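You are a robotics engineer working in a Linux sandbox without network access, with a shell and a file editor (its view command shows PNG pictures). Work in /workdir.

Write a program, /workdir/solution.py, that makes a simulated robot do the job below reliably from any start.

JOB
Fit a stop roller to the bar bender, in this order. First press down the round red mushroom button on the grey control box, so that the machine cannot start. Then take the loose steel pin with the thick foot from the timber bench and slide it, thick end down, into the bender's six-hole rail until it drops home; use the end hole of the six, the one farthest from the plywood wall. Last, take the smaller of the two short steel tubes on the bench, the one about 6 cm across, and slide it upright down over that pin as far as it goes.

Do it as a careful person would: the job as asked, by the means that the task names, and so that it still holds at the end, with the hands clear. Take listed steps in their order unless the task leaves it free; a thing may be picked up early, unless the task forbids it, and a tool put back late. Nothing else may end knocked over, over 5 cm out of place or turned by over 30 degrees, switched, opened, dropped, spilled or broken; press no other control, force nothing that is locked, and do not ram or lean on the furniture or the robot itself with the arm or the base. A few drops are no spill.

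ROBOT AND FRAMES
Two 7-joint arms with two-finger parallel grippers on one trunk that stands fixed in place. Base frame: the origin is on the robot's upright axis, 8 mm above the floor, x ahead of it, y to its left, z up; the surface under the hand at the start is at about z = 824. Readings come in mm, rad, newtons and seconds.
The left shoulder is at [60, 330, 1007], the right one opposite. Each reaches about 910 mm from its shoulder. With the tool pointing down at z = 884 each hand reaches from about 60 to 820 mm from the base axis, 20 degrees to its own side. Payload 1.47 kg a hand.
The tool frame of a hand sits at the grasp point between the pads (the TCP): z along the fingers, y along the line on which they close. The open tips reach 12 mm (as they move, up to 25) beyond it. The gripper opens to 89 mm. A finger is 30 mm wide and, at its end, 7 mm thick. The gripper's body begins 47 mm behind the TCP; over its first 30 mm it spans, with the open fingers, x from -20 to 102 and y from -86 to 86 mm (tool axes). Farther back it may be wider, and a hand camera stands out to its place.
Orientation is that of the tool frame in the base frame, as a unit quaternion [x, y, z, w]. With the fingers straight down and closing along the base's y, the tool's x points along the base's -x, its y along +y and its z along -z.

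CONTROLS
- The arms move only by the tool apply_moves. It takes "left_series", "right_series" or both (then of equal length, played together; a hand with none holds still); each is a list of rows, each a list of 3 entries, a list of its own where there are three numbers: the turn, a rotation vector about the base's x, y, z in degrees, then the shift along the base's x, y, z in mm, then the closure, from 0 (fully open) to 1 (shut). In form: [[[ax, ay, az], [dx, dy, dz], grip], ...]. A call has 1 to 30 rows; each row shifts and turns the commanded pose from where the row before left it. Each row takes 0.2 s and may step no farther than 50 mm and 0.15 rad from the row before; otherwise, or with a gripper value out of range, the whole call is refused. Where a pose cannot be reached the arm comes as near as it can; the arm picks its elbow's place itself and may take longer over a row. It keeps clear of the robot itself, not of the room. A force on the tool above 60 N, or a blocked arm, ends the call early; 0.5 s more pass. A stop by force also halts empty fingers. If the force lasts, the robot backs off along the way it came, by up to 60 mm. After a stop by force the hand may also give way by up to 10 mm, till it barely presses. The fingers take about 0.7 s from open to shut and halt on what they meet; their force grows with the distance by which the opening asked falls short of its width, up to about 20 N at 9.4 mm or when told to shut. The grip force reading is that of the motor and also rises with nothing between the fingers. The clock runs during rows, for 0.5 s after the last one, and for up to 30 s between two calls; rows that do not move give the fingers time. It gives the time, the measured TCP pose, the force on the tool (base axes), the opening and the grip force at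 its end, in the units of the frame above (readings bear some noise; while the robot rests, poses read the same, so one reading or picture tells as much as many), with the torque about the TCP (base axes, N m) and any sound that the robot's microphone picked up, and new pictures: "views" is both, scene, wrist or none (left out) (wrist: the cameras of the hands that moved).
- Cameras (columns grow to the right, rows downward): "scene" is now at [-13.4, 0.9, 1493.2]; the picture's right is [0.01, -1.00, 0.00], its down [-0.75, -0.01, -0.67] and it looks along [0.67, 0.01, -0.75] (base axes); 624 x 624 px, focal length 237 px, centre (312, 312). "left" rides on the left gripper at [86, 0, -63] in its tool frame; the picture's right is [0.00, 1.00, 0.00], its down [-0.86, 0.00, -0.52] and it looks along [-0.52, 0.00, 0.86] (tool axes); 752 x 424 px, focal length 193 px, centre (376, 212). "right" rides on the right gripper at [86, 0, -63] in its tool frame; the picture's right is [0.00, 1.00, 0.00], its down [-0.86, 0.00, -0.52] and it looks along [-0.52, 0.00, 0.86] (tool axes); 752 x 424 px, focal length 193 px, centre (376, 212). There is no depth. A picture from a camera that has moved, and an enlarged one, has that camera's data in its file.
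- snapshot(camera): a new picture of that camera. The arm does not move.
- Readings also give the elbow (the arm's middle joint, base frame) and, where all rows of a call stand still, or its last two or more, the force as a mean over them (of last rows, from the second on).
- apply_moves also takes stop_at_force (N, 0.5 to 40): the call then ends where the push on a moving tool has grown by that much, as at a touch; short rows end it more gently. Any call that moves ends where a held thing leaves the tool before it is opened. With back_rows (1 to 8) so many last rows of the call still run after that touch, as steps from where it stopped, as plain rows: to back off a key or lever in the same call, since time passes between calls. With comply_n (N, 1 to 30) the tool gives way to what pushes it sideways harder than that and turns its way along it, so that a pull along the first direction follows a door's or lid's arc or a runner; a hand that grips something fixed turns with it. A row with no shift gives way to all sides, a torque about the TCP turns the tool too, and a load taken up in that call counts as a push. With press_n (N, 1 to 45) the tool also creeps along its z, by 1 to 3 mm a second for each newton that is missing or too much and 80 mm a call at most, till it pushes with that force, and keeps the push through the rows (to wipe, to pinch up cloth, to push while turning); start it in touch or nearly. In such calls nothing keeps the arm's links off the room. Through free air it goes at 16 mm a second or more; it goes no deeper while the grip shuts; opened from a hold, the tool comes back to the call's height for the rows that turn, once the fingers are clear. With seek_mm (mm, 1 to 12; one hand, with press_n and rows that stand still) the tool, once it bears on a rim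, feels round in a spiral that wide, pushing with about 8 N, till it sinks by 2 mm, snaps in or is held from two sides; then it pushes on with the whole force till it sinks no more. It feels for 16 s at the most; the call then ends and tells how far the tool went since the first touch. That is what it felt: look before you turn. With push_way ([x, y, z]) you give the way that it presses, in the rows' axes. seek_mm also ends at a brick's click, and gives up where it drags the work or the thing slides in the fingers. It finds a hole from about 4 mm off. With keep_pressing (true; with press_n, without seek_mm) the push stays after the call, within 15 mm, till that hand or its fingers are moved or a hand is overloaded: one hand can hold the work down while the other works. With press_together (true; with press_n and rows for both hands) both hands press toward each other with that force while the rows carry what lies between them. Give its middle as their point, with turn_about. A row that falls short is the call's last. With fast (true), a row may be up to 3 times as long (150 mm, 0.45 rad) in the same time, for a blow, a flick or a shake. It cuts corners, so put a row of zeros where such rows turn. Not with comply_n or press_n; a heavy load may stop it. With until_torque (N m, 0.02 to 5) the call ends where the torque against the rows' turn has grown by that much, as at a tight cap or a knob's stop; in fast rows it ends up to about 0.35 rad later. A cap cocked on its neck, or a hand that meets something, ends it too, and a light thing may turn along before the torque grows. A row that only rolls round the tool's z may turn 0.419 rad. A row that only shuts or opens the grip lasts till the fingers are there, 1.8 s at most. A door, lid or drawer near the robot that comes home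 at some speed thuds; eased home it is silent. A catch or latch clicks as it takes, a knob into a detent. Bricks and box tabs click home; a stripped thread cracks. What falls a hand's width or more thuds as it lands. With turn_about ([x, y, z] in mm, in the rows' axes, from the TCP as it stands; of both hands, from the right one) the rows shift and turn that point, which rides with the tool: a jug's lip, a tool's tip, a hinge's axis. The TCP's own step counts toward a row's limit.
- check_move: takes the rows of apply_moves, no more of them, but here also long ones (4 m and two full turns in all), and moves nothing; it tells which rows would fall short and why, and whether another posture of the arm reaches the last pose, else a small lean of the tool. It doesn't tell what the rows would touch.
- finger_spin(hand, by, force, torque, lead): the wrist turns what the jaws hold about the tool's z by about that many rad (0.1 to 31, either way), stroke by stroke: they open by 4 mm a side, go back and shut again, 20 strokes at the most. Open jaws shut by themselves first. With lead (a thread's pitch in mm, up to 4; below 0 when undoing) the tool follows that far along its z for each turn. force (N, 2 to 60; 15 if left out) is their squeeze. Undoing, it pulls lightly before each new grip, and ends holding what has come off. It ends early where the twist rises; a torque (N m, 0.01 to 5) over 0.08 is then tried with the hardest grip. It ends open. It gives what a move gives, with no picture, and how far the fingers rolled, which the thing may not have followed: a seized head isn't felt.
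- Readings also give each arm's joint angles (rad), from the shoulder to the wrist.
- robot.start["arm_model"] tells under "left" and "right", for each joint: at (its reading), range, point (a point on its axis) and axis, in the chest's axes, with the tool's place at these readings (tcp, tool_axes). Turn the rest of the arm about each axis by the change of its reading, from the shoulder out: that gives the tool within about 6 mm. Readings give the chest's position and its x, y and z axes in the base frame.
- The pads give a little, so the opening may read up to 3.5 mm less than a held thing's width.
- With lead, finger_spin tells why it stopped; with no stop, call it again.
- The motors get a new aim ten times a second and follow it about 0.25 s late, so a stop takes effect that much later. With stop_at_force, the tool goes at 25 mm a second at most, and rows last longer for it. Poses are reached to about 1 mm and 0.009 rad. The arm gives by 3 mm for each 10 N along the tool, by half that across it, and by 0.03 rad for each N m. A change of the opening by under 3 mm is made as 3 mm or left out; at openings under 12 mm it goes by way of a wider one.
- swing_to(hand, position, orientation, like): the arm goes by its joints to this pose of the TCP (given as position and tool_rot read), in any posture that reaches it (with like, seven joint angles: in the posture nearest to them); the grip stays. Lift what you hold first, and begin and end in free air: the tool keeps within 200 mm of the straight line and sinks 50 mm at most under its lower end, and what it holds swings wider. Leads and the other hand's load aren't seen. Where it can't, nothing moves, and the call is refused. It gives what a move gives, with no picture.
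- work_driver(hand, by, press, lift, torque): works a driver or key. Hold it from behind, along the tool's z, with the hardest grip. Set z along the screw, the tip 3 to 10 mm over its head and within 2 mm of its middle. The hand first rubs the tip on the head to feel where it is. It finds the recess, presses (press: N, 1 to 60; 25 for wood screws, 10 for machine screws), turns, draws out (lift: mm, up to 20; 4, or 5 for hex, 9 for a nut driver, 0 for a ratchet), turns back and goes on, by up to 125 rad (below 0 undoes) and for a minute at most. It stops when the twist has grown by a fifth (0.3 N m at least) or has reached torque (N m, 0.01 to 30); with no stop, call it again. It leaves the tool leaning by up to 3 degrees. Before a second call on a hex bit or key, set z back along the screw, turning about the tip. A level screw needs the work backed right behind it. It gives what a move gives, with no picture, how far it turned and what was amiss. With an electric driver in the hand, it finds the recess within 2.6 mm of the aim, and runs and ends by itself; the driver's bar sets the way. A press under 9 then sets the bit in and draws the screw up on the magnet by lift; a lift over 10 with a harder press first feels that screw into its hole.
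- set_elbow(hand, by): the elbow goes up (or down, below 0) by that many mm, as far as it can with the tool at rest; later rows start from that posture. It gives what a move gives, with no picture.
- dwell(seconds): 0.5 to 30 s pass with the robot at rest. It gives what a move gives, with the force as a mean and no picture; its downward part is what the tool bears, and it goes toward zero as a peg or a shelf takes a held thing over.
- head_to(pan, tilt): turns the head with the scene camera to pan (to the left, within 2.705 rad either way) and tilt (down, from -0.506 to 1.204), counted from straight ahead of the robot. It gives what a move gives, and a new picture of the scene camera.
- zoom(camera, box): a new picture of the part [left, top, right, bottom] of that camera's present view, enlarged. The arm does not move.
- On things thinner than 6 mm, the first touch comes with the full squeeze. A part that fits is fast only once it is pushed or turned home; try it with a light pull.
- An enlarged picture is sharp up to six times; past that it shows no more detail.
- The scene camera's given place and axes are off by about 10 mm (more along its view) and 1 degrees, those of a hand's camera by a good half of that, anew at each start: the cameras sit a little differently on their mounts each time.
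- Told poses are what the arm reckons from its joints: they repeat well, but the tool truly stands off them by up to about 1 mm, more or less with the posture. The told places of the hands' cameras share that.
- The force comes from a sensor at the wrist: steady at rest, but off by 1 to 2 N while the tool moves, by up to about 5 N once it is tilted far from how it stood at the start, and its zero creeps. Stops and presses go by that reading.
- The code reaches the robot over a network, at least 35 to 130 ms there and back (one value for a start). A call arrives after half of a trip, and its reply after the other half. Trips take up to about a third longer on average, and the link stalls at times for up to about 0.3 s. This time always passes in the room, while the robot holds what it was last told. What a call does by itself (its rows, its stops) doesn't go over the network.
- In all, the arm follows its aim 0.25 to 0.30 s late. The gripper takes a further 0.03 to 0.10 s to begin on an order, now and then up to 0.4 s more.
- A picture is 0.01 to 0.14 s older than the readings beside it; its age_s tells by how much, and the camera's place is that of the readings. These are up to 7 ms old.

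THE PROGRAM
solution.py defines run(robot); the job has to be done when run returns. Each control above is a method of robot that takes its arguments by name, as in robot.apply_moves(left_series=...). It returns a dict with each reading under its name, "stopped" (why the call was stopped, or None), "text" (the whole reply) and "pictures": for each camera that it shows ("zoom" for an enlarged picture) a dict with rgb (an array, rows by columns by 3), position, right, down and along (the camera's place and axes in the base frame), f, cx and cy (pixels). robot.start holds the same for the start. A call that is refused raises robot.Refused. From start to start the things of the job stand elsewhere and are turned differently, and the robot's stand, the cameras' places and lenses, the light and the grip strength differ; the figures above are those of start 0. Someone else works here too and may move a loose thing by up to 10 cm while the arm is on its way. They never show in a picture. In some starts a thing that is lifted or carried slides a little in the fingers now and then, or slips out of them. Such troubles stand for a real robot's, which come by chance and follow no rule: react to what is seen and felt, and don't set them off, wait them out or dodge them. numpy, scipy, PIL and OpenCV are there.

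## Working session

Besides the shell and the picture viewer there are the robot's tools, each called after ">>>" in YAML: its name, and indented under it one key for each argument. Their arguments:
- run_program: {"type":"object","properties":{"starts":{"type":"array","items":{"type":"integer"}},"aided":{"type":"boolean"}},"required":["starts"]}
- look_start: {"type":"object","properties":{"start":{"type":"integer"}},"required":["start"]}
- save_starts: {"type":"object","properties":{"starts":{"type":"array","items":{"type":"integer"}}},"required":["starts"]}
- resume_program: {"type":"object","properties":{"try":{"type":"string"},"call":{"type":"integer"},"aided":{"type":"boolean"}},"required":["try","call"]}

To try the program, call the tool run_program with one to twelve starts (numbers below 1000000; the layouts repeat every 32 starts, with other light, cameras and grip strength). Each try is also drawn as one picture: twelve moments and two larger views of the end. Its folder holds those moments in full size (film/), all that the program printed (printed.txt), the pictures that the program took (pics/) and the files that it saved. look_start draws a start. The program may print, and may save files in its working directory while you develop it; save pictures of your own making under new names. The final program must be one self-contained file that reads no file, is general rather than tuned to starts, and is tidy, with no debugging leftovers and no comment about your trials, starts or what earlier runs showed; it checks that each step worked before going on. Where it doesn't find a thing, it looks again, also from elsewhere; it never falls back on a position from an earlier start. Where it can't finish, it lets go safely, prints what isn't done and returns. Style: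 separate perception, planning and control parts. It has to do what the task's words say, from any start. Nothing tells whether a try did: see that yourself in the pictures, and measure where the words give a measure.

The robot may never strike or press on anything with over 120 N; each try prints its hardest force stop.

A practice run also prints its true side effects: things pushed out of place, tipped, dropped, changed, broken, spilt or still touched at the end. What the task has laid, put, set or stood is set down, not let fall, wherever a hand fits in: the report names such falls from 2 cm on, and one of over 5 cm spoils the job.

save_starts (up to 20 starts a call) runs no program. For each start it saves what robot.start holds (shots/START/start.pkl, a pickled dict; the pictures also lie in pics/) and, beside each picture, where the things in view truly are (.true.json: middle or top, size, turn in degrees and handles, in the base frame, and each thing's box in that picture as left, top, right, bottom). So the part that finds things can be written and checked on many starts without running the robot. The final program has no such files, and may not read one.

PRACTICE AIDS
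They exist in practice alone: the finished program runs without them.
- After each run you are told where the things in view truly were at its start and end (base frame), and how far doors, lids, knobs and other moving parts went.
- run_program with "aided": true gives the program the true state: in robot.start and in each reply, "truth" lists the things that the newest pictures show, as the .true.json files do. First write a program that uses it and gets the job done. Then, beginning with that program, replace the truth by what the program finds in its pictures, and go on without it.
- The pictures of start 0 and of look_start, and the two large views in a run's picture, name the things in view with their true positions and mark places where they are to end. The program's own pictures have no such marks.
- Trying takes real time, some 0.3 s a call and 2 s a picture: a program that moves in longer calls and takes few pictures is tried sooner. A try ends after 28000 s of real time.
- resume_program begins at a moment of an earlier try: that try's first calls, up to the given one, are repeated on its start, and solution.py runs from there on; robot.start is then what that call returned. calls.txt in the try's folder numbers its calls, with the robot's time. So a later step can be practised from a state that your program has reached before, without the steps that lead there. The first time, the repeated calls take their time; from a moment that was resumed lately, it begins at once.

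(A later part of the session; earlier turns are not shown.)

>>> run_program:
  starts: [0,1,4,5,6,7,8,9,10,11,12,14]
  aided: true

```text
start 0: the program ran to its end; ended at 151 s after 77 calls; force stops 0; side effects: none; picture: runs/007_start0/film.png
truly, at the start (base frame, mm): emergency stop middle [709.0, -284.0, 934.0], slid to 0.0 (shut 0.0, open 8.0); spare stop pin middle [473.0, -70.0, 883.0], turned -52.0 degrees; first pin rail hole top [491.0, 355.0, 792.0], turned 4.0 degrees; small roller bush middle [349.0, -87.0, 852.0], turned -23.0 degrees
truly, at the end (base frame, mm): emergency stop middle [709.0, -284.0, 926.0], slid to 8.0 (shut 0.0, open 8.0); spare stop pin middle [491.0, 355.0, 851.0], turned -47.0 degrees; first pin rail hole top [491.0, 355.0, 792.0], turned 4.0 degrees; small roller bush middle [491.0, 355.0, 878.0], turned -23.0 degrees
truly, parts that move: emergency stop slides from 0 (shut) to 8 (open) mm: 0 at the start, 0 to 8 on the way, 8 at the end; mains isolator turns from 0 (shut) to 90 (open) degrees: 0 at the start, 0 to 0 on the way, 0 at the end; bend angle dial turns from 0 (shut) to 100 (open) degrees: 50 at the start, 50 to 50 on the way, 50 at the end; return key slides from 0 (shut) to 5 (open) mm: -0 at the start, -0 to -0 on the way, -0 at the end; large open stirrup leg turns from 0 (shut) to 50 (open) degrees: 0 at the start, 0 to 0 on the way, 0 at the end; large open stirrup leg turns from 0 (shut) to 50 (open) degrees: 0 at the start, 0 to 0 on the way, 0 at the end; rusty large open stirrup leg turns from 0 (shut) to 50 (open) degrees: 0 at the start, 0 to 0 on the way, 0 at the end; large open stirrup leg turns from 0 (shut) to 50 (open) degrees: -0 at the start, -0 to -0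 on the way, -0 at the end
The pin stands 49 mm deep in the end hole.
The tube sits 62 mm down over the pin.

start 1: the program ran to its end; ended at 243 s after 110 calls; force stops 0; side effects: none; picture: runs/007_start1/film.png
truly, at the start (base frame, mm): emergency stop middle [634.0, -410.0, 946.0], slid to 0.0 (shut 0.0, open 8.0); spare stop pin middle [578.0, -18.0, 896.0], turned 144.0 degrees; first pin rail hole top [529.0, 257.0, 804.0], turned -6.0 degrees; small roller bush middle [536.0, -178.0, 866.0], turned -31.0 degrees
truly, at the end (base frame, mm): emergency stop middle [634.0, -410.0, 938.0], slid to 8.0 (shut 0.0, open 8.0); spare stop pin middle [528.0, 256.0, 864.0], turned 126.0 degrees; first pin rail hole top [529.0, 257.0, 804.0], turned -6.0 degrees; small roller bush middle [527.0, 256.0, 892.0], turned -47.0 degrees; large open stirrup leg middle [415.0, 447.0, 892.0], turned to 0.0 degrees (shut 0.0, open 50.0); tape measure middle [558.0, -553.0, 868.0], turned 14.0 degrees; large open stirrup leg middle [415.0, 449.0, 880.0], turned to 0.0 degrees (shut 0.0, open 50.0); return key middle [569.0, -403.0, 928.0], slid to -0.0 (shut 0.0, open 5.0); rusty large open stirrup leg middle [416.0, 446.0, 868.0], turned to 0.0 degrees (shut 0.0, open 50.0); large open stirrup leg middle [416.0, 449.0, 856.0], turned to -0.0 degrees (shut 0.0, open 50.0); thin straight rod middle [502.0, -790.0, 839.0], turned -6.0 degrees; lump of scale middle [401.0, 414.0, 793.0], turned -30.0 degrees; rusty thin straight rod middle [537.0, -799.0, 839.0], turned -6.0 degrees; thin feed roller middle [713.0, 90.0, 833.0], turned to 0.0 degrees (shut 0.0, open 360.0)
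truly, parts that move: emergency stop slides from 0 (shut) to 8 (open) mm: 0 at the start, 0 to 8 on the way, 8 at the end; return key slides from 0 (shut) to 5 (open) mm: -0 at the start, -0 to -0 on the way, -0 at the end; mains isolator turns from 0 (shut) to 90 (open) degrees: 0 at the start, 0 to 0 on the way, 0 at the end; bend angle dial turns from 0 (shut) to 100 (open) degrees: 50 at the start, 50 to 50 on the way, 50 at the end; thin feed roller turns from 0 (shut) to 360 (open) degrees: 0 at the start, 0 to 0 on the way, 0 at the end; large open stirrup leg turns from 0 (shut) to 50 (open) degrees: 0 at the start, 0 to 0 on the way, 0 at the end; large open stirrup leg turns from 0 (shut) to 50 (open) degrees: -0 at the start, -0 to -0 on the way, -0 at the end; rusty large open stirrup leg turns from 0 (shut) to 50 (open) degrees: 0 at the start, 0 to 0 on the way, 0 at the end
The pin slid in the fingers; taking it afresh.
The pin stands 50 mm deep in the end hole.
The tube sits 63 mm down over the pin.

start 4: the program ran to its end; ended at 184 s after 108 calls; force stops 0; side effects: none; picture: runs/007_start4/film.png
truly, at the start (base frame, mm): emergency stop middle [770.0, -291.0, 950.0], slid to 0.0 (shut 0.0, open 8.0); spare stop pin middle [658.0, -7.0, 900.0], turned -55.0 degrees; first pin rail hole top [529.0, 340.0, 808.0], turned 6.0 degrees; small roller bush middle [426.0, -148.0, 867.0], turned -104.0 degrees
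truly, at the end (base frame, mm): emergency stop middle [770.0, -291.0, 942.0], slid to 8.0 (shut 0.0, open 8.0); spare stop pin middle [529.0, 341.0, 868.0], turned -55.0 degrees; first pin rail hole top [529.0, 340.0, 808.0], turned 6.0 degrees; small roller bush middle [531.0, 341.0, 893.0], turned -104.0 degrees; large open stirrup leg middle [379.0, 503.0, 900.0], turned to 0.0 degrees (shut 0.0, open 50.0); large open stirrup leg middle [379.0, 504.0, 888.0], turned to 0.0 degrees (shut 0.0, open 50.0); rusty large open stirrup leg middle [380.0, 502.0, 876.0], turned to 0.0 degrees (shut 0.0, open 50.0); large open stirrup leg middle [379.0, 505.0, 864.0], turned to 0.0 degrees (shut 0.0, open 50.0)
truly, parts that move: emergency stop slides from 0 (shut) to 8 (open) mm: 0 at the start, 0 to 8 on the way, 8 at the end; mains isolator turns from 0 (shut) to 90 (open) degrees: 0 at the start, 0 to 0 on the way, 0 at the end; bend angle dial turns from 0 (shut) to 100 (open) degrees: 50 at the start, 50 to 50 on the way, 50 at the end; return key slides from 0 (shut) to 5 (open) mm: -0 at the start, -0 to -0 on the way, -0 at the end; large open stirrup leg turns from 0 (shut) to 50 (open) degrees: 0 at the start, 0 to 0 on the way, 0 at the end; large open stirrup leg turns from 0 (shut) to 50 (open) degrees: 0 at the start, 0 to 0 on the way, 0 at the end; rusty large open stirrup leg turns from 0 (shut) to 50 (open) degrees: 0 at the start, 0 to 0 on the way, 0 at the end; large open stirrup leg turns from 0 (shut) to 50 (open) degrees: -0 at the start, -0 to -0 on the way, 0 at the end
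The pin stands 50 mm deep in the end hole.
The tube slid in the fingers; taking it afresh.
The tube sits 62 mm down over the pin.

start 5: the program ran to its end; ended at 148 s after 76 calls; force stops 0; side effects: none; picture: runs/007_start5/film.png
truly, at the start (base frame, mm): emergency stop middle [727.0, -290.0, 936.0], slid to 0.0 (shut 0.0, open 8.0); spare stop pin middle [679.0, 10.0, 886.0], turned 121.0 degrees; first pin rail hole top [512.0, 350.0, 794.0], turned 4.0 degrees; small roller bush middle [442.0, -113.0, 853.0], turned -69.0 degrees
truly, at the end (base frame, mm): emergency stop middle [727.0, -290.0, 928.0], slid to 8.0 (shut 0.0, open 8.0); spare stop pin middle [513.0, 351.0, 854.0], turned 117.0 degrees; first pin rail hole top [512.0, 350.0, 794.0], turned 4.0 degrees; small roller bush middle [513.0, 351.0, 879.0], turned -69.0 degrees; large open stirrup leg middle [368.0, 519.0, 885.0], turned to 0.0 degrees (shut 0.0, open 50.0)
truly, parts that move: emergency stop slides from 0 (shut) to 8 (open) mm: 0 at the start, 0 to 8 on the way, 8 at the end; mains isolator turns from 0 (shut) to 90 (open) degrees: 0 at the start, 0 to 0 on the way, 0 at the end; bend angle dial turns from 0 (shut) to 100 (open) degrees: 50 at the start, 50 to 50 on the way, 50 at the end; return key slides from 0 (shut) to 5 (open) mm: -0 at the start, -0 to -0 on the way, -0 at the end; large open stirrup leg turns from 0 (shut) to 50 (open) degrees: 0 at the start, 0 to 0 on the way, 0 at the end; large open stirrup leg turns from 0 (shut) to 50 (open) degrees: 0 at the start, 0 to 0 on the way, 0 at the end; rusty large open stirrup leg turns from 0 (shut) to 50 (open) degrees: 0 at the start, 0 to 0 on the way, 0 at the end; large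 open stirrup leg turns from 0 (shut) to 50 (open) degrees: -0 at the start, -0 to -0 on the way, -0 at the end
The pin stands 51 mm deep in the end hole.
The tube sits 62 mm down over the pin.

start 6: the program ran to its end; ended at 144 s after 75 calls; force stops 0; side effects: none; picture: runs/007_start6/film.png
truly, at the start (base frame, mm): emergency stop middle [674.0, -308.0, 946.0], slid to 0.0 (shut 0.0, open 8.0); spare stop pin middle [639.0, -28.0, 896.0], turned -31.0 degrees; first pin rail hole top [464.0, 334.0, 804.0], turned 3.0 degrees; small roller bush middle [456.0, -198.0, 863.0], turned -137.0 degrees
truly, at the end (base frame, mm): emergency stop middle [674.0, -308.0, 938.0], slid to 8.0 (shut 0.0, open 8.0); spare stop pin middle [465.0, 334.0, 864.0], turned -1.0 degrees; first pin rail hole top [464.0, 334.0, 804.0], turned 3.0 degrees; small roller bush middle [466.0, 334.0, 889.0], turned -137.0 degrees; thin feed roller middle [672.0, 199.0, 833.0], turned to 0.0 degrees (shut 0.0, open 360.0); large open stirrup leg middle [321.0, 504.0, 892.0], turned to 0.0 degrees (shut 0.0, open 50.0); large open stirrup leg middle [320.0, 505.0, 880.0], turned to -0.0 degrees (shut 0.0, open 50.0); mains isolator middle [665.0, -128.0, 933.0], turned to 0.0 degrees (shut 0.0, open 90.0)
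truly, parts that move: emergency stop slides from 0 (shut) to 8 (open) mm: 0 at the start, 0 to 8 on the way, 8 at the end; mains isolator turns from 0 (shut) to 90 (open) degrees: 0 at the start, 0 to 0 on the way, 0 at the end; bend angle dial turns from 0 (shut) to 100 (open) degrees: 50 at the start, 50 to 50 on the way, 50 at the end; return key slides from 0 (shut) to 5 (open) mm: -0 at the start, -0 to -0 on the way, -0 at the end; large open stirrup leg turns from 0 (shut) to 50 (open) degrees: 0 at the start, 0 to 0 on the way, 0 at the end; large open stirrup leg turns from 0 (shut) to 50 (open) degrees: -0 at the start, -0 to -0 on the way, -0 at the end; rusty large open stirrup leg turns from 0 (shut) to 50 (open) degrees: -0 at the start, -0 to -0 on the way, -0 at the end; large open stirrup leg turns from 0 (shut) to 50 (open) degrees: -0 at the start, -0 to -0 on the way, -0 at the end
The pin stands 49 mm deep in the end hole.
The tube sits 62 mm down over the pin.

start 7: the program ran to its end; ended at 151 s after 79 calls; force stops 0; side effects: none; picture: runs/007_start7/film.png
truly, at the start (base frame, mm): emergency stop middle [668.0, -288.0, 941.0], slid to 0.0 (shut 0.0, open 8.0); spare stop pin middle [356.0, 141.0, 891.0], turned 89.0 degrees; first pin rail hole top [455.0, 353.0, 799.0], turned 3.0 degrees; small roller bush middle [424.0, -210.0, 860.0], turned -120.0 degrees; return key middle [604.0, -291.0, 923.0], slid to -0.0 (shut 0.0, open 5.0); mains isolator middle [658.0, -108.0, 928.0], turned to 0.0 degrees (shut 0.0, open 90.0); bend angle dial middle [663.0, -198.0, 928.0], turned to 50.0 degrees (shut 0.0, open 100.0)
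truly, at the end (base frame, mm): emergency stop middle [668.0, -288.0, 933.0], slid to 8.0 (shut 0.0, open 8.0); spare stop pin middle [457.0, 353.0, 859.0], turned 117.0 degrees; first pin rail hole top [455.0, 353.0, 799.0], turned 3.0 degrees; small roller bush middle [457.0, 352.0, 886.0], turned -119.0 degrees; thin feed roller middle [664.0, 219.0, 828.0], turned to 0.0 degrees (shut 0.0, open 360.0); mains isolator middle [658.0, -108.0, 928.0], turned to 0.0 degrees (shut 0.0, open 90.0); thin straight rod middle [602.0, -683.0, 834.0], turned 3.0 degrees
truly, parts that move: emergency stop slides from 0 (shut) to 8 (open) mm: 0 at the start, 0 to 8 on the way, 8 at the end; return key slides from 0 (shut) to 5 (open) mm: -0 at the start, -0 to -0 on the way, -0 at the end; mains isolator turns from 0 (shut) to 90 (open) degrees: 0 at the start, 0 to 0 on the way, 0 at the end; bend angle dial turns from 0 (shut) to 100 (open) degrees: 50 at the start, 50 to 50 on the way, 50 at the end; large open stirrup leg turns from 0 (shut) to 50 (open) degrees: 0 at the start, 0 to 0 on the way, 0 at the end; thin feed roller turns from 0 (shut) to 360 (open) degrees: 0 at the start, 0 to 0 on the way, 0 at the end; large open stirrup leg turns from 0 (shut) to 50 (open) degrees: 0 at the start, 0 to 0 on the way, 0 at the end; rusty large open stirrup leg turns from 0 (shut) to 50 (open) degrees: 0 at the start, 0 to 0 on the way, 0 at the end
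The pin stands 51 mm deep in the end hole.
The tube sits 62 mm down over the pin.

start 8: the program ran to its end; ended at 165 s after 76 calls; force stops 0; side effects: none; picture: runs/007_start8/film.png
truly, at the start (base frame, mm): emergency stop middle [721.0, -200.0, 939.0], slid to 0.0 (shut 0.0, open 8.0); spare stop pin middle [505.0, 86.0, 889.0], turned -33.0 degrees; first pin rail hole top [476.0, 429.0, 797.0], turned 6.0 degrees; small roller bush middle [434.0, -12.0, 856.0], turned -73.0 degrees
truly, at the end (base frame, mm): emergency stop middle [721.0, -200.0, 931.0], slid to 8.0 (shut 0.0, open 8.0); spare stop pin middle [476.0, 428.0, 857.0], turned -31.0 degrees; first pin rail hole top [476.0, 429.0, 797.0], turned 6.0 degrees; small roller bush middle [475.0, 428.0, 882.0], turned -69.0 degrees; mains isolator middle [702.0, -21.0, 926.0], turned to 0.0 degrees (shut 0.0, open 90.0)
truly, parts that move: emergency stop slides from 0 (shut) to 8 (open) mm: 0 at the start, 0 to 8 on the way, 8 at the end; return key slides from 0 (shut) to 5 (open) mm: -0 at the start, -0 to -0 on the way, -0 at the end; mains isolator turns from 0 (shut) to 90 (open) degrees: 0 at the start, 0 to 0 on the way, 0 at the end; bend angle dial turns from 0 (shut) to 100 (open) degrees: 50 at the start, 50 to 50 on the way, 50 at the end; thin feed roller turns from 0 (shut) to 360 (open) degrees: 0 at the start, 0 to 0 on the way, 0 at the end; large open stirrup leg turns from 0 (shut) to 50 (open) degrees: 0 at the start, 0 to 0 on the way, 0 at the end; run pedal turns from 0 (shut) to 12 (open) degrees: -0 at the start, -0 to -0 on the way, -0 at the end; large open stirrup leg turns from 0 (shut) to 50 (open) degrees: 0 at the start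, 0 to 0 on the way, 0 at the end
The pin stands 50 mm deep in the end hole.
The tube sits 63 mm down over the pin.

start 9: the program ran to its end; ended at 195 s after 100 calls; force stops 0; side effects: none; picture: runs/007_start9/film.png
truly, at the start (base frame, mm): emergency stop middle [734.0, -283.0, 939.0], slid to 0.0 (shut 0.0, open 8.0); spare stop pin middle [589.0, 5.0, 889.0], turned 88.0 degrees; first pin rail hole top [485.0, 344.0, 797.0], turned 7.0 degrees; small roller bush middle [437.0, -60.0, 857.0], turned -5.0 degrees
truly, at the end (base frame, mm): emergency stop middle [734.0, -283.0, 931.0], slid to 8.0 (shut 0.0, open 8.0); spare stop pin middle [486.0, 344.0, 857.0], turned 90.0 degrees; first pin rail hole top [485.0, 344.0, 797.0], turned 7.0 degrees; small roller bush middle [486.0, 345.0, 883.0], turned -5.0 degrees; large open stirrup leg middle [332.0, 506.0, 886.0], turned to 0.0 degrees (shut 0.0, open 50.0); thin feed roller middle [700.0, 223.0, 826.0], turned to 0.0 degrees (shut 0.0, open 360.0); large open stirrup leg middle [331.0, 507.0, 874.0], turned to 0.0 degrees (shut 0.0, open 50.0)
truly, parts that move: emergency stop slides from 0 (shut) to 8 (open) mm: 0 at the start, 0 to 8 on the way, 8 at the end; mains isolator turns from 0 (shut) to 90 (open) degrees: 0 at the start, 0 to 0 on the way, 0 at the end; bend angle dial turns from 0 (shut) to 100 (open) degrees: 50 at the start, 50 to 50 on the way, 50 at the end; return key slides from 0 (shut) to 5 (open) mm: -0 at the start, -0 to -0 on the way, -0 at the end; large open stirrup leg turns from 0 (shut) to 50 (open) degrees: 0 at the start, 0 to 0 on the way, 0 at the end; large open stirrup leg turns from 0 (shut) to 50 (open) degrees: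 0 at the start, 0 to 0 on the way, 0 at the end; rusty large open stirrup leg turns from 0 (shut) to 50 (open) degrees: 0 at the start, 0 to 0 on the way, 0 at the end; large open stirrup leg turns from 0 (shut) to 50 (open) degrees: -0 at the start, -0 to -0 on the way, -0 at the end
The pin slid in the fingers; taking it afresh.
The pin stands 51 mm deep in the end hole.
The tube sits 62 mm down over the pin.

start 10: the program ran to its end; ended at 165 s after 78 calls; force stops 0; side effects: none; picture: runs/007_start10/film.png
truly, at the start (base frame, mm): emergency stop middle [731.0, -262.0, 943.0], slid to 0.0 (shut 0.0, open 8.0); spare stop pin middle [367.0, 166.0, 893.0], turned -136.0 degrees; first pin rail hole top [543.0, 387.0, 801.0], turned 1.0 degrees; small roller bush middle [462.0, -28.0, 862.0], turned -126.0 degrees; return key middle [666.0, -263.0, 925.0], slid to -0.0 (shut 0.0, open 5.0)
truly, at the end (base frame, mm): emergency stop middle [731.0, -262.0, 935.0], slid to 8.0 (shut 0.0, open 8.0); spare stop pin middle [544.0, 388.0, 861.0], turned -108.0 degrees; first pin rail hole top [543.0, 387.0, 801.0], turned 1.0 degrees; small roller bush middle [544.0, 388.0, 888.0], turned -126.0 degrees
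truly, parts that move: emergency stop slides from 0 (shut) to 8 (open) mm: 0 at the start, 0 to 8 on the way, 8 at the end; return key slides from 0 (shut) to 5 (open) mm: -0 at the start, -0 to -0 on the way, -0 at the end; mains isolator turns from 0 (shut) to 90 (open) degrees: 0 at the start, 0 to 0 on the way, 0 at the end; bend angle dial turns from 0 (shut) to 100 (open) degrees: 50 at the start, 50 to 50 on the way, 50 at the end; large open stirrup leg turns from 0 (shut) to 50 (open) degrees: 0 at the start, 0 to 0 on the way, 0 at the end; large open stirrup leg turns from 0 (shut) to 50 (open) degrees: 0 at the start, 0 to 0 on the way, 0 at the end; rusty large open stirrup leg turns from 0 (shut) to 50 (open) degrees: 0 at the start, 0 to 0 on the way, 0 at the end; large open stirrup leg turns from 0 (shut) to 50 (open) degrees: -0 at the start, -0 to -0 on the way, -0 at the end
The pin stands 53 mm deep in the end hole.
The tube sits 62 mm down over the pin.

start 11: the program ran to its end; ended at 160 s after 77 calls; force stops 0; side effects: none; picture: runs/007_start11/film.png
truly, at the start (base frame, mm): emergency stop middle [749.0, -254.0, 936.0], slid to 0.0 (shut 0.0, open 8.0); spare stop pin middle [659.0, 147.0, 886.0], turned -108.0 degrees; first pin rail hole top [541.0, 388.0, 794.0], turned 3.0 degrees; small roller bush middle [621.0, 32.0, 855.0], turned 35.0 degrees
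truly, at the end (base frame, mm): emergency stop middle [749.0, -254.0, 928.0], slid to 8.0 (shut 0.0, open 8.0); spare stop pin middle [541.0, 388.0, 854.0], turned -105.0 degrees; first pin rail hole top [541.0, 388.0, 794.0], turned 3.0 degrees; small roller bush middle [541.0, 388.0, 881.0], turned 37.0 degrees
truly, parts that move: emergency stop slides from 0 (shut) to 8 (open) mm: 0 at the start, 0 to 8 on the way, 8 at the end; mains isolator turns from 0 (shut) to 90 (open) degrees: 0 at the start, 0 to 0 on the way, 0 at the end; return key slides from 0 (shut) to 5 (open) mm: -0 at the start, -0 to -0 on the way, -0 at the end; bend angle dial turns from 0 (shut) to 100 (open) degrees: 50 at the start, 50 to 50 on the way, 50 at the end; large open stirrup leg turns from 0 (shut) to 50 (open) degrees: 0 at the start, 0 to 0 on the way, 0 at the end; large open stirrup leg turns from 0 (shut) to 50 (open) degrees: 0 at the start, 0 to 0 on the way, 0 at the end; rusty large open stirrup leg turns from 0 (shut) to 50 (open) degrees: 0 at the start, 0 to 0 on the way, 0 at the end; large open stirrup leg turns from 0 (shut) to 50 (open) degrees: -0 at the start, -0 to -0 on the way, -0 at the end
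The pin stands 50 mm deep in the end hole.
The tube sits 62 mm down over the pin.

start 12: the program ran to its end; ended at 191 s after 118 calls; force stops 0; side effects: none; picture: runs/007_start12/film.png
truly, at the start (base frame, mm): emergency stop middle [640.0, -365.0, 952.0], slid to 0.0 (shut 0.0, open 8.0); spare stop pin middle [372.0, -33.0, 902.0], turned -54.0 degrees; first pin rail hole top [541.0, 303.0, 810.0], turned -7.0 degrees; small roller bush middle [483.0, -235.0, 869.0], turned -8.0 degrees; mains isolator middle [660.0, -186.0, 938.0], turned to 0.0 degrees (shut 0.0, open 90.0); thin feed roller middle [722.0, 135.0, 839.0], turned to 0.0 degrees (shut 0.0, open 360.0); bend angle dial middle [650.0, -276.0, 938.0], turned to 50.0 degrees (shut 0.0, open 100.0)
truly, at the end (base frame, mm): emergency stop middle [640.0, -365.0, 944.0], slid to 8.0 (shut 0.0, open 8.0); spare stop pin middle [541.0, 304.0, 870.0], turned -58.0 degrees; first pin rail hole top [541.0, 303.0, 810.0], turned -7.0 degrees; small roller bush middle [542.0, 303.0, 895.0], turned -47.0 degrees; tape measure middle [563.0, -507.0, 873.0], turned 13.0 degrees; thin straight rod middle [505.0, -743.0, 845.0], turned -7.0 degrees; large open stirrup leg middle [429.0, 495.0, 900.0], turned to 0.0 degrees (shut 0.0, open 50.0); return key middle [575.0, -358.0, 934.0], slid to -0.0 (shut 0.0, open 5.0); rusty thin straight rod middle [539.0, -753.0, 845.0], turned -7.0 degrees; large open stirrup leg middle [429.0, 496.0, 888.0], turned to 0.0 degrees (shut 0.0, open 50.0); rusty large open stirrup leg middle [429.0, 493.0, 876.0], turned to 0.0 degrees (shut 0.0, open 50.0); large open stirrup leg middle [429.0, 496.0, 864.0], turned to -0.0 degrees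 (shut 0.0, open 50.0); thin straight rod middle [573.0, -763.0, 845.0], turned -7.0 degrees; thin feed roller middle [722.0, 135.0, 839.0], turned to 0.0 degrees (shut 0.0, open 360.0); marker pen middle [635.0, -576.0, 851.0], turned 61.0 degrees
truly, parts that move: emergency stop slides from 0 (shut) to 8 (open) mm: 0 at the start, 0 to 8 on the way, 8 at the end; mains isolator turns from 0 (shut) to 90 (open) degrees: 0 at the start, 0 to 0 on the way, 0 at the end; thin feed roller turns from 0 (shut) to 360 (open) degrees: 0 at the start, 0 to 0 on the way, 0 at the end; bend angle dial turns from 0 (shut) to 100 (open) degrees: 50 at the start, 50 to 50 on the way, 50 at the end; return key slides from 0 (shut) to 5 (open) mm: -0 at the start, -0 to -0 on the way, -0 at the end; large open stirrup leg turns from 0 (shut) to 50 (open) degrees: -0 at the start, -0 to -0 on the way, -0 at the end; large open stirrup leg turns from 0 (shut) to 50 (open) degrees: -0 at the start, -0 to -0 on the way, -0 at the end; rusty large open stirrup leg turns from 0 (shut) to 50 (open) degrees: 0 at the start, 0 to 0 on the way, 0 at the end
The pin stands 50 mm deep in the end hole.
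The tube slid in the fingers; taking it afresh.
The tube slid in the fingers; taking it afresh.
The tube sits 61 mm down over the pin.

start 14: the program ran to its end; ended at 281 s after 134 calls; force stops 1, the hardest at 81 N; side effects: bush is still touched; picture: runs/007_start14/film.png
truly, at the start (base frame, mm): emergency stop middle [691.0, -315.0, 935.0], slid to 0.0 (shut 0.0, open 8.0); spare stop pin middle [508.0, 145.0, 885.0], turned -177.0 degrees; first pin rail hole top [533.0, 341.0, 793.0], turned -1.0 degrees; small roller bush middle [423.0, -207.0, 854.0], turned 29.0 degrees; return key middle [626.0, -313.0, 917.0], slid to -0.0 (shut 0.0, open 5.0)
truly, at the end (base frame, mm): emergency stop middle [691.0, -315.0, 927.0], slid to 8.0 (shut 0.0, open 8.0); spare stop pin middle [532.0, 342.0, 853.0], turned 179.0 degrees; first pin rail hole top [533.0, 341.0, 793.0], turned -1.0 degrees; small roller bush middle [396.0, 163.0, 1133.0], turned 12.0 degrees; large open stirrup leg middle [405.0, 522.0, 884.0], turned to 0.0 degrees (shut 0.0, open 50.0)
truly, parts that move: emergency stop slides from 0 (shut) to 8 (open) mm: 0 at the start, 0 to 8 on the way, 8 at the end; return key slides from 0 (shut) to 5 (open) mm: -0 at the start, -0 to -0 on the way, -0 at the end; mains isolator turns from 0 (shut) to 90 (open) degrees: 0 at the start, 0 to 0 on the way, 0 at the end; bend angle dial turns from 0 (shut) to 100 (open) degrees: 50 at the start, 50 to 50 on the way, 50 at the end; large open stirrup leg turns from 0 (shut) to 50 (open) degrees: 0 at the start, 0 to 0 on the way, 0 at the end; large open stirrup leg turns from 0 (shut) to 50 (open) degrees: 0 at the start, 0 to 0 on the way, 0 at the end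; rusty large open stirrup leg turns from 0 (shut) to 50 (open) degrees: 0 at the start, 0 to 0 on the way, 0 at the end; large open stirrup leg turns from 0 (shut) to 50 (open) degrees: -0 at the start, -0 to -0 on the way, -0 at the end
The pin slid in the fingers; taking it afresh.
The pin stands 51 mm deep in the end hole.
The tube slid in the fingers; taking it afresh.
Not done: fit the tube (the tube would not go down).
```

```bash
cd /workdir && wc -l src/*.py && cat src/a_head.py && cat src/d_control.py
```

```text
   49 src/a_head.py
  392 src/b_perception.py
  198 src/c_planning.py
  408 src/d_control.py
 1047 total
"""Fits a stop roller to the bar bender: emergency stop, then the pin, then the tube.

Lengths are in mm, forces in N and angles in degrees; places are in the base frame.
"""
import itertools
from dataclasses import dataclass, replace

import cv2
import numpy as np
from scipy.optimize import least_squares, minimize
from scipy.spatial.transform import Rotation

UP = np.array([0.0, 0.0, 1.0])


class Trouble(Exception):
    """A step that cannot be completed."""


def unit(vector):
    return vector / np.linalg.norm(vector, axis=-1, keepdims=True)


def direction(heading):
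    return np.array([np.cos(np.radians(heading)), np.sin(np.radians(heading)), 0.0])


def heading_of(vector):
    return np.degrees(np.arctan2(vector[1], vector[0]))


def at_height(point, z):
    return np.array([point[0], point[1], z], float)


def plan_distance(a, b):
    return np.linalg.norm((a - b)[..., :2], axis=-1)


@dataclass
class Pose:
    """A place and an orientation of the tool."""
    position: np.ndarray
    rotation: Rotation


def finger_reach(opening):
    """How far the finger tips stand out beyond the grasp point at this opening."""
    return np.interp(opening, [0, 25, 40, 65, 89], [24.5, 25, 24, 20, 12])


# -------------------------------------------------------------------------------- control

class Slipped(Exception):
    """The held thing has left the fingers."""


class Arm:
    """One arm: its readings, its commanded pose and its hand camera."""

    def __init__(self, robot, side):
        self.robot, self.side, self.reading = robot, side, robot.start
        self.shoulder = np.add(robot.start["chest position"],
                               robot.start["arm_model"][side]["point"][0])
        self.aim = self.pose
        self.closure = 0.0
        self.mount = np.zeros(6)

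    @property
    def pose(self):
        return Pose(np.array(self.reading[f"{self.side}_position"], float),
                    Rotation.from_quat(self.reading[f"{self.side}_tool_rot"]))

    @property
    def opening(self):
        return self.reading[f"{self.side}_grip_width"]

    @property
    def force(self):
        return np.array(self.reading[f"{self.side}_ft_force"], float)

    def _play(self, poses, **options):
        """Sends the tool through poses, one row each; tells whether it got to the end."""
        for first in range(0, len(poses), 30):
            rows = []
            for pose in poses[first:first + 30]:
                turn = (pose.rotation * self.aim.rotation.inv()).as_rotvec(degrees=True)
                rows.append([turn.tolist(), (pose.position - self.aim.position).tolist(),
                             self.closure])
                self.aim = pose
            self.reading = self.robot.apply_moves(**{f"{self.side}_series": rows}, **options)
            stopped = self.reading["stopped"]
            if stopped or "press_n" in options or "out of reach" in self.reading["text"]:
                self.aim = self.pose
            if stopped and "left the tool" in stopped:
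                raise Slipped
            if stopped:
                return False
        return True

    def move(self, *goals, step=45, rest=0):
        """Moves through free air by way of the goals, then rests for some rows."""
        poses = [self.aim]
        for goal in goals:
            poses += path_poses(self.shoulder, poses[-1], goal, step)
        if not self._play(poses[1:] + poses[-1:] * rest):
            raise Trouble(f"the {self.side} arm was held up: {self.reading['stopped']}")

    def settle(self, goal, step=20):
        """Moves to a goal and takes out what error the readings still show."""
        self.move(goal, step=step, rest=3)
        if (np.linalg.norm(self.pose.position - goal.position) > 0.9
                or (self.pose.rotation * goal.rotation.inv()).magnitude() > 0.005):
            self.aim = self.pose
            self.move(goal, step=step, rest=3)

    def feel_down(self, depth, force):
        """Goes straight down until the push has grown by force; tells whether it met anything."""
        count = int(depth / (2 if depth < 40 else 5)) + 1
        poses = [shifted(self.aim, -depth * (k + 1) / count * UP) for k in range(count)]
        return not self._play(poses, stop_at_force=force)

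    def press_down(self, force, **options):
        self._play([self.aim] * 10, press_n=force, push_way=[0, 0, -1], **options)

    def set_fingers(self, opening):
        """The opening that the fingers go to with the next move."""
        self.closure = float(np.clip(1 - opening / 89, 0, 1))

    def move_fingers(self, opening):
        self.set_fingers(opening)
        self._play([self.aim] * 3)

    def look(self):
        """The hand camera's whole view."""
        return self._view([0, 0, 752, 424])

    def look_at(self, point, radius):
        """An enlarged view of a ball of this radius round a point."""
        eye = self.pose.position + self.pose.rotation.apply([86, 0, -63])
        axes = np.array([[0, 1, 0], [-0.856, 0, -0.517], [-0.517, 0, 0.856]])
        local = axes @ self.pose.rotation.inv().apply(point - eye) - self.mount[:3]
        half = np.clip(193 * radius / local[2], 50, 212) * np.array([752 / 424, 1])
        centre = np.clip((376, 212) + 193 * local[:2] / local[2], half, (752, 424) - half)
        return self._view([int(round(edge)) for edge in np.r_[centre - half, centre + half]])

    def _view(self, box):
        picture = self.robot.zoom(camera=self.side, box=box)["pictures"]["zoom"]
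        return View(picture, self.pose, self.opening, self.mount)


SURVEY = (((420, -60, 1130), -170, 5), ((400, 220, 1130), -150, 10), ((600, 400, 1110), -90, 28),
          ((560, 200, 1130), 0, 15), ((450, 20, 1130), 60, 10), ((540, -110, 1130), -70, 28))
SECOND_SURVEY = (((430, -220, 1110), -60, 28), ((640, 60, 1130), -30, 28),
                 ((680, 330, 1110), 0, 28), ((450, 400, 1110), -110, 20), ((380, 40, 1130), -90, 15))
BENCH_AREA = (220, 850, -480, 330)
BOX_AREA = (450, 920, -600, 50)
BENDER_AREA = (330, 1050, 120, 600)
PARKING = {"left": ((400, 160, 1150), -45, 10), "right": ((330, -600, 1180), -40, 0)}


class Job:
    """The steps of the job, each checked before the next begins."""

    def __init__(self, robot):
        self.left, self.right = Arm(robot, "left"), Arm(robot, "right")
        self.site = None
        self.things = {}
        self.measured = set()
        self.held = None
        self.empty_force = None

    # -- looking round

    def park(self, arm):
        place, heading, lean = PARKING[arm.side]
        arm.move(Pose(np.array(place, float), attitude(heading, lean)))

    def views_from(self, poses):
        views = []
        for pose in poses:
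            self.left.move(pose, rest=2)
            views.append(self.left.look())
        return views

    def tour(self, stations):
        return self.views_from(Pose(np.array(place, float), attitude(heading, lean))
                               for place, heading, lean in stations)

    def survey(self):
        """Looks the workplace over, and again from elsewhere if something is missing."""
        self.park(self.right)
        views, missing = [], None
        for stations in (SURVEY, SECOND_SURVEY):
            views += self.tour(stations)
            try:
                return self.map_site(views)
            except Trouble as trouble:
                missing = trouble
        raise missing

    def map_site(self, views):
        self.left.mount, bench_z = calibrate(views, 824)
        for view in views:
            view.remount(self.left.mount)
        controls = find_controls(views, BOX_AREA, bench_z)
        rail = find_rail(views, BENDER_AREA, bench_z)
        if not controls or not rail:
            raise Trouble("the six-hole rail was not found" if controls
                          else "the mushroom button was not found")
        hole, rail_way = rail
        self.site = Site(bench_z, *controls, hole.foot, rail_way, find_bars(views, hole))
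        for solid in (PIN, TUBE):
            best, = search(views, solid, BENCH_AREA, bench_z, step=4)
            self.things[solid.name] = replace(refine(views, best, "xyrl"), score=best.score)

    def relocate(self, name, near):
        """Finds a loose thing again: first round a place, then all over the bench."""
        solid, site = self.things[name].solid, self.site
        self.rise()
        self.left.set_fingers(89)
        eye = at_height(near, site.bench_z + 300)
        views = self.views_from(
            plan_look(self.left.shoulder, eye + 70 * direction(side), site.fitting_heading)
            for side in (-45, 75, 195))
        best, = search(views, solid, around(near, 170), site.bench_z)
        if best.score < FAR_MATCH:
            views += self.tour(SECOND_SURVEY)
            best, = search(views, solid, BENCH_AREA, site.bench_z, step=4)
        if best.score < FAR_MATCH:
            raise Trouble(f"the {name} was not found")
        self.things[name] = best

    # -- getting about

    def rise(self):
        aim = self.left.aim
        lack = self.site.bench_z + HEADROOM - aim.position[2]
        if lack > 1:
            self.left.move(shifted(aim, lack * UP), step=30)

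    def travel(self, goal):
        """Takes the empty left hand over everything on the bench to a goal."""
        self.rise()
        lack = max(self.site.bench_z + HEADROOM - goal.position[2], 0)
        self.left.move(shifted(goal, lack * UP), goal, rest=2)

    def obstacles(self, name):
        others = [block_of(thing) for other, thing in self.things.items() if other != name]
        return self.site.obstacles() + others

    # -- the button

    def press_button(self):
        arm = self.right
        touch = plan_press(arm.shoulder, self.site.button)
        self.park(self.left)
        arm.set_fingers(0)
        arm.move(shifted(touch, 60 * UP), shifted(touch, 12 * UP), rest=2)
        try:
            self.push_till_latched(touch)
        finally:
            arm.move(shifted(touch, 60 * UP), step=20)
            self.park(arm)

    def push_till_latched(self, touch):
        """Pushes ever harder until a light touch finds that the button has stayed down."""
        arm = self.right
        if not arm.feel_down(28, 3):
            raise Trouble("the button was not felt where it was seen")
        gave_at_once = "click" in arm.reading["text"]
        released_z = arm.pose.position[2]
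        for force in (12, 24, 40, 45):
            if force <= 40:
                arm.feel_down(12 + 0.8 * force, force)
            else:
                arm.press_down(force)
            arm.move(Pose(at_height(touch.position, released_z + 5), touch.rotation), rest=1)
            if arm.feel_down(20, 3) and (gave_at_once or released_z - arm.pose.position[2] > 5):
                return
        raise Trouble("the button did not stay down")

    # -- taking and carrying

    def grasp(self, name):
        """Takes hold of a standing thing; tells whether it was still there to be taken."""
        arm, thing = self.left, self.things[name]
        grasp = plan_grasp(arm.shoulder, self.site, thing, self.obstacles(name))
        drop = HOVER + thing.solid.grip_depth
        arm.set_fingers(passing_opening(thing.solid))
        self.travel(shifted(grasp, drop * UP))
        above = arm.look_at(thing.top, 60)
        seen = confirm(above, thing)
        if not seen:
            return False
        arm.settle(shifted(grasp, seen.top - thing.top + drop * UP))
        if arm.feel_down(drop, 6):
            return False
        beside = arm.look_at(seen.top - 20 * UP, 62)
        if not confirm(beside, seen, 5):
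            return False
        seen = refine([above, beside], seen, "xyz" if name in self.measured else "xyrl")
        self.things[name] = seen
        self.empty_force = arm.force
        arm.move_fingers(0)
        if abs(arm.opening - 2 * seen.solid.grip_radius) > 5:
            arm.move_fingers(passing_opening(seen.solid))
            return False
        self.measured.add(name)
        self.held = seen, arm.pose
        return True

    def held_thing(self):
        thing, tool = self.held
        return thing.carried(tool, self.left.pose)

    def grip_is_sound(self):
        """Notes how the thing now sits in the fingers; tells whether it hangs free and deep."""
        arm, thing = self.left, self.held_thing()
        if arm.opening < 1.5 * thing.solid.grip_radius:
            raise Slipped
        seen = track_in_hand(arm.look_at(thing.top - 25 * thing.axis, 62), thing)
        if not seen:
            return False
        self.held = seen, arm.pose
        slide = seen.solid.grip_depth - (seen.top - arm.pose.position) @ seen.axis
        borne = (self.empty_force - arm.force)[2]
        return slide < 10 and seen.axis[2] > 0.995 and borne > 0.55 * seen.solid.weight

    def pose_over(self, point, gap):
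        """The pose that holds the thing upright with its foot this far over a point."""
        thing, tool = self.held
        return pose_to_stand(tool, thing, point + gap * UP, self.site.fitting_heading)

    def carry(self, mouth):
        """Brings the held thing to just above its seat's mouth; gives up if the grip fails."""
        arm, thing = self.left, self.held_thing()
        lifted, edge = plan_crossing(arm.shoulder, self.site, arm.pose, thing,
                                     self.obstacles(thing.solid.name))
        arm.move(lifted, step=8, rest=1)
        if not self.grip_is_sound():
            return False
        step_up = max(self.site.hole[2] + CARRY_GAP - self.held_thing().foot[2], 0)
        arm.move(edge, step=30)
        if not self.grip_is_sound():
            return False
        arm.move(shifted(edge, step_up * UP), step=8, rest=1)
        if not self.grip_is_sound():
            return False
        over = self.pose_over(mouth, CARRY_GAP)
        back = unit(at_height(edge.position - over.position, 0))
        arm.move(shifted(over, 90 * back), over, step=35, rest=1)
        return True

    def set_down(self):
        """Stands the held thing on what lies under it, and lets go."""
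        arm, thing = self.left, self.held_thing()
        if thing.axis[2] < 0.999:
            arm.move(pose_to_stand(arm.pose, thing, thing.foot + UP, tool_heading(arm.pose)), step=8)
        arm.feel_down(max(thing.foot[2] - self.site.bench_z, 0) + 8, 4)
        self.let_go()

    def lower(self, mouth, travel):
        """Slides the held thing down from its seat's mouth until it rests at the bottom."""
        arm = self.left

        def to_go():
            return self.held_thing().foot[2] - (mouth[2] - travel)

        for _ in range(4):
            self.grip_is_sound()
            arm.settle(self.pose_over(mouth, 8))
            arm.feel_down(to_go() + 12, 8)
            if to_go() > 5:
                arm.press_down(18, seek_mm=5)
            if to_go() < 5:
                return
            arm.move(shifted(arm.aim, (travel - to_go() + CARRY_GAP) * UP), step=8, rest=1)
        raise Trouble(f"the {self.held[0].solid.name} would not go down")

    def let_go(self):
        thing = self.things[self.held[0].solid.name] = self.held_thing()
        self.held = None
        self.left.move_fingers(passing_opening(thing.solid) - 4)
        self.left.move(shifted(self.left.aim, (HOVER + thing.solid.grip_depth) * UP), step=20, rest=2)

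    # -- the two fits

    def measure(self, thing, free):
        """Measures a thing on the rail from two sides, with the hand turned as for fitting."""
        rotation = attitude(self.site.fitting_heading, USUAL_LEAN)
        place = at_height(thing.top, self.site.hole[2] + 125)
        views = []
        for aside in (-60, 0):
            goal = Pose(place + rotation.apply([0, aside, 0]), rotation)
            if plan_distance(self.left.aim.position, place) > 80:
                self.travel(goal)
            else:
                self.left.move(goal, rest=2)
            views.append(self.left.look_at(thing.top, 55))
        return refine(views, thing, free)

    def bring(self, name, mouth, travel):
        """Fetches a thing and seats it, going after it again if it is moved or slips."""
        for _ in range(7):
            try:
                if self.things[name].score > FAR_MATCH and self.grasp(name):
                    if self.carry(mouth):
                        self.lower(mouth, travel)
                        return self.let_go()
                    print(f"The {name} slid in the fingers; taking it afresh.")
                    self.set_down()
                near = self.things[name].middle
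            except Slipped:
                print(f"The {name} slipped out of the fingers; looking for it.")
                near, self.held = self.left.pose.position, None
            self.relocate(name, near)
        raise Trouble(f"the {name} could not be brought to the rail")

    def fit_pin(self):
        hole = self.measure(Thing(HOLE, self.site.hole, UP), "xyzr")
        if hole.score < CLOSE_MATCH:
            raise Trouble("the end hole was not seen from close by")
        self.site.hole = hole.foot
        self.bring("pin", hole.foot, 50)
        pin = self.things["pin"] = self.measure(replace(self.things["pin"], axis=UP), "xyz")
        depth = hole.foot[2] - pin.foot[2]
        if pin.score < CLOSE_MATCH or plan_distance(pin.foot, hole.foot) > 5 or depth < 44:
            raise Trouble("the pin does not sit at the bottom of the end hole")
        print(f"The pin stands {depth:.0f} mm deep in the end hole.")

    def fit_tube(self):
        pin = self.things["pin"]
        self.bring("tube", pin.top, 62)
        tube = self.measure(replace(self.things["tube"], axis=UP), "xyz")
        depth = pin.top[2] - tube.foot[2]
        if tube.score < CLOSE_MATCH or plan_distance(tube.foot, pin.foot) > 5 or depth < 55:
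            raise Trouble("the tube does not sit all the way down on the pin")
        print(f"The tube sits {depth:.0f} mm down over the pin.")

    def withdraw(self):
        if self.site:
            self.rise()
        self.park(self.left)


def run(robot):
    job = Job(robot)
    steps = [("look the workplace over", job.survey), ("press the stop button", job.press_button),
             ("fit the pin", job.fit_pin), ("fit the tube", job.fit_tube)]
    try:
        while steps:
            steps[0][1]()
            steps.pop(0)
    except (Trouble, robot.Refused) as trouble:
        print(f"Not done: {', '.join(name for name, _ in steps)} ({trouble}).")
    job.withdraw()
```

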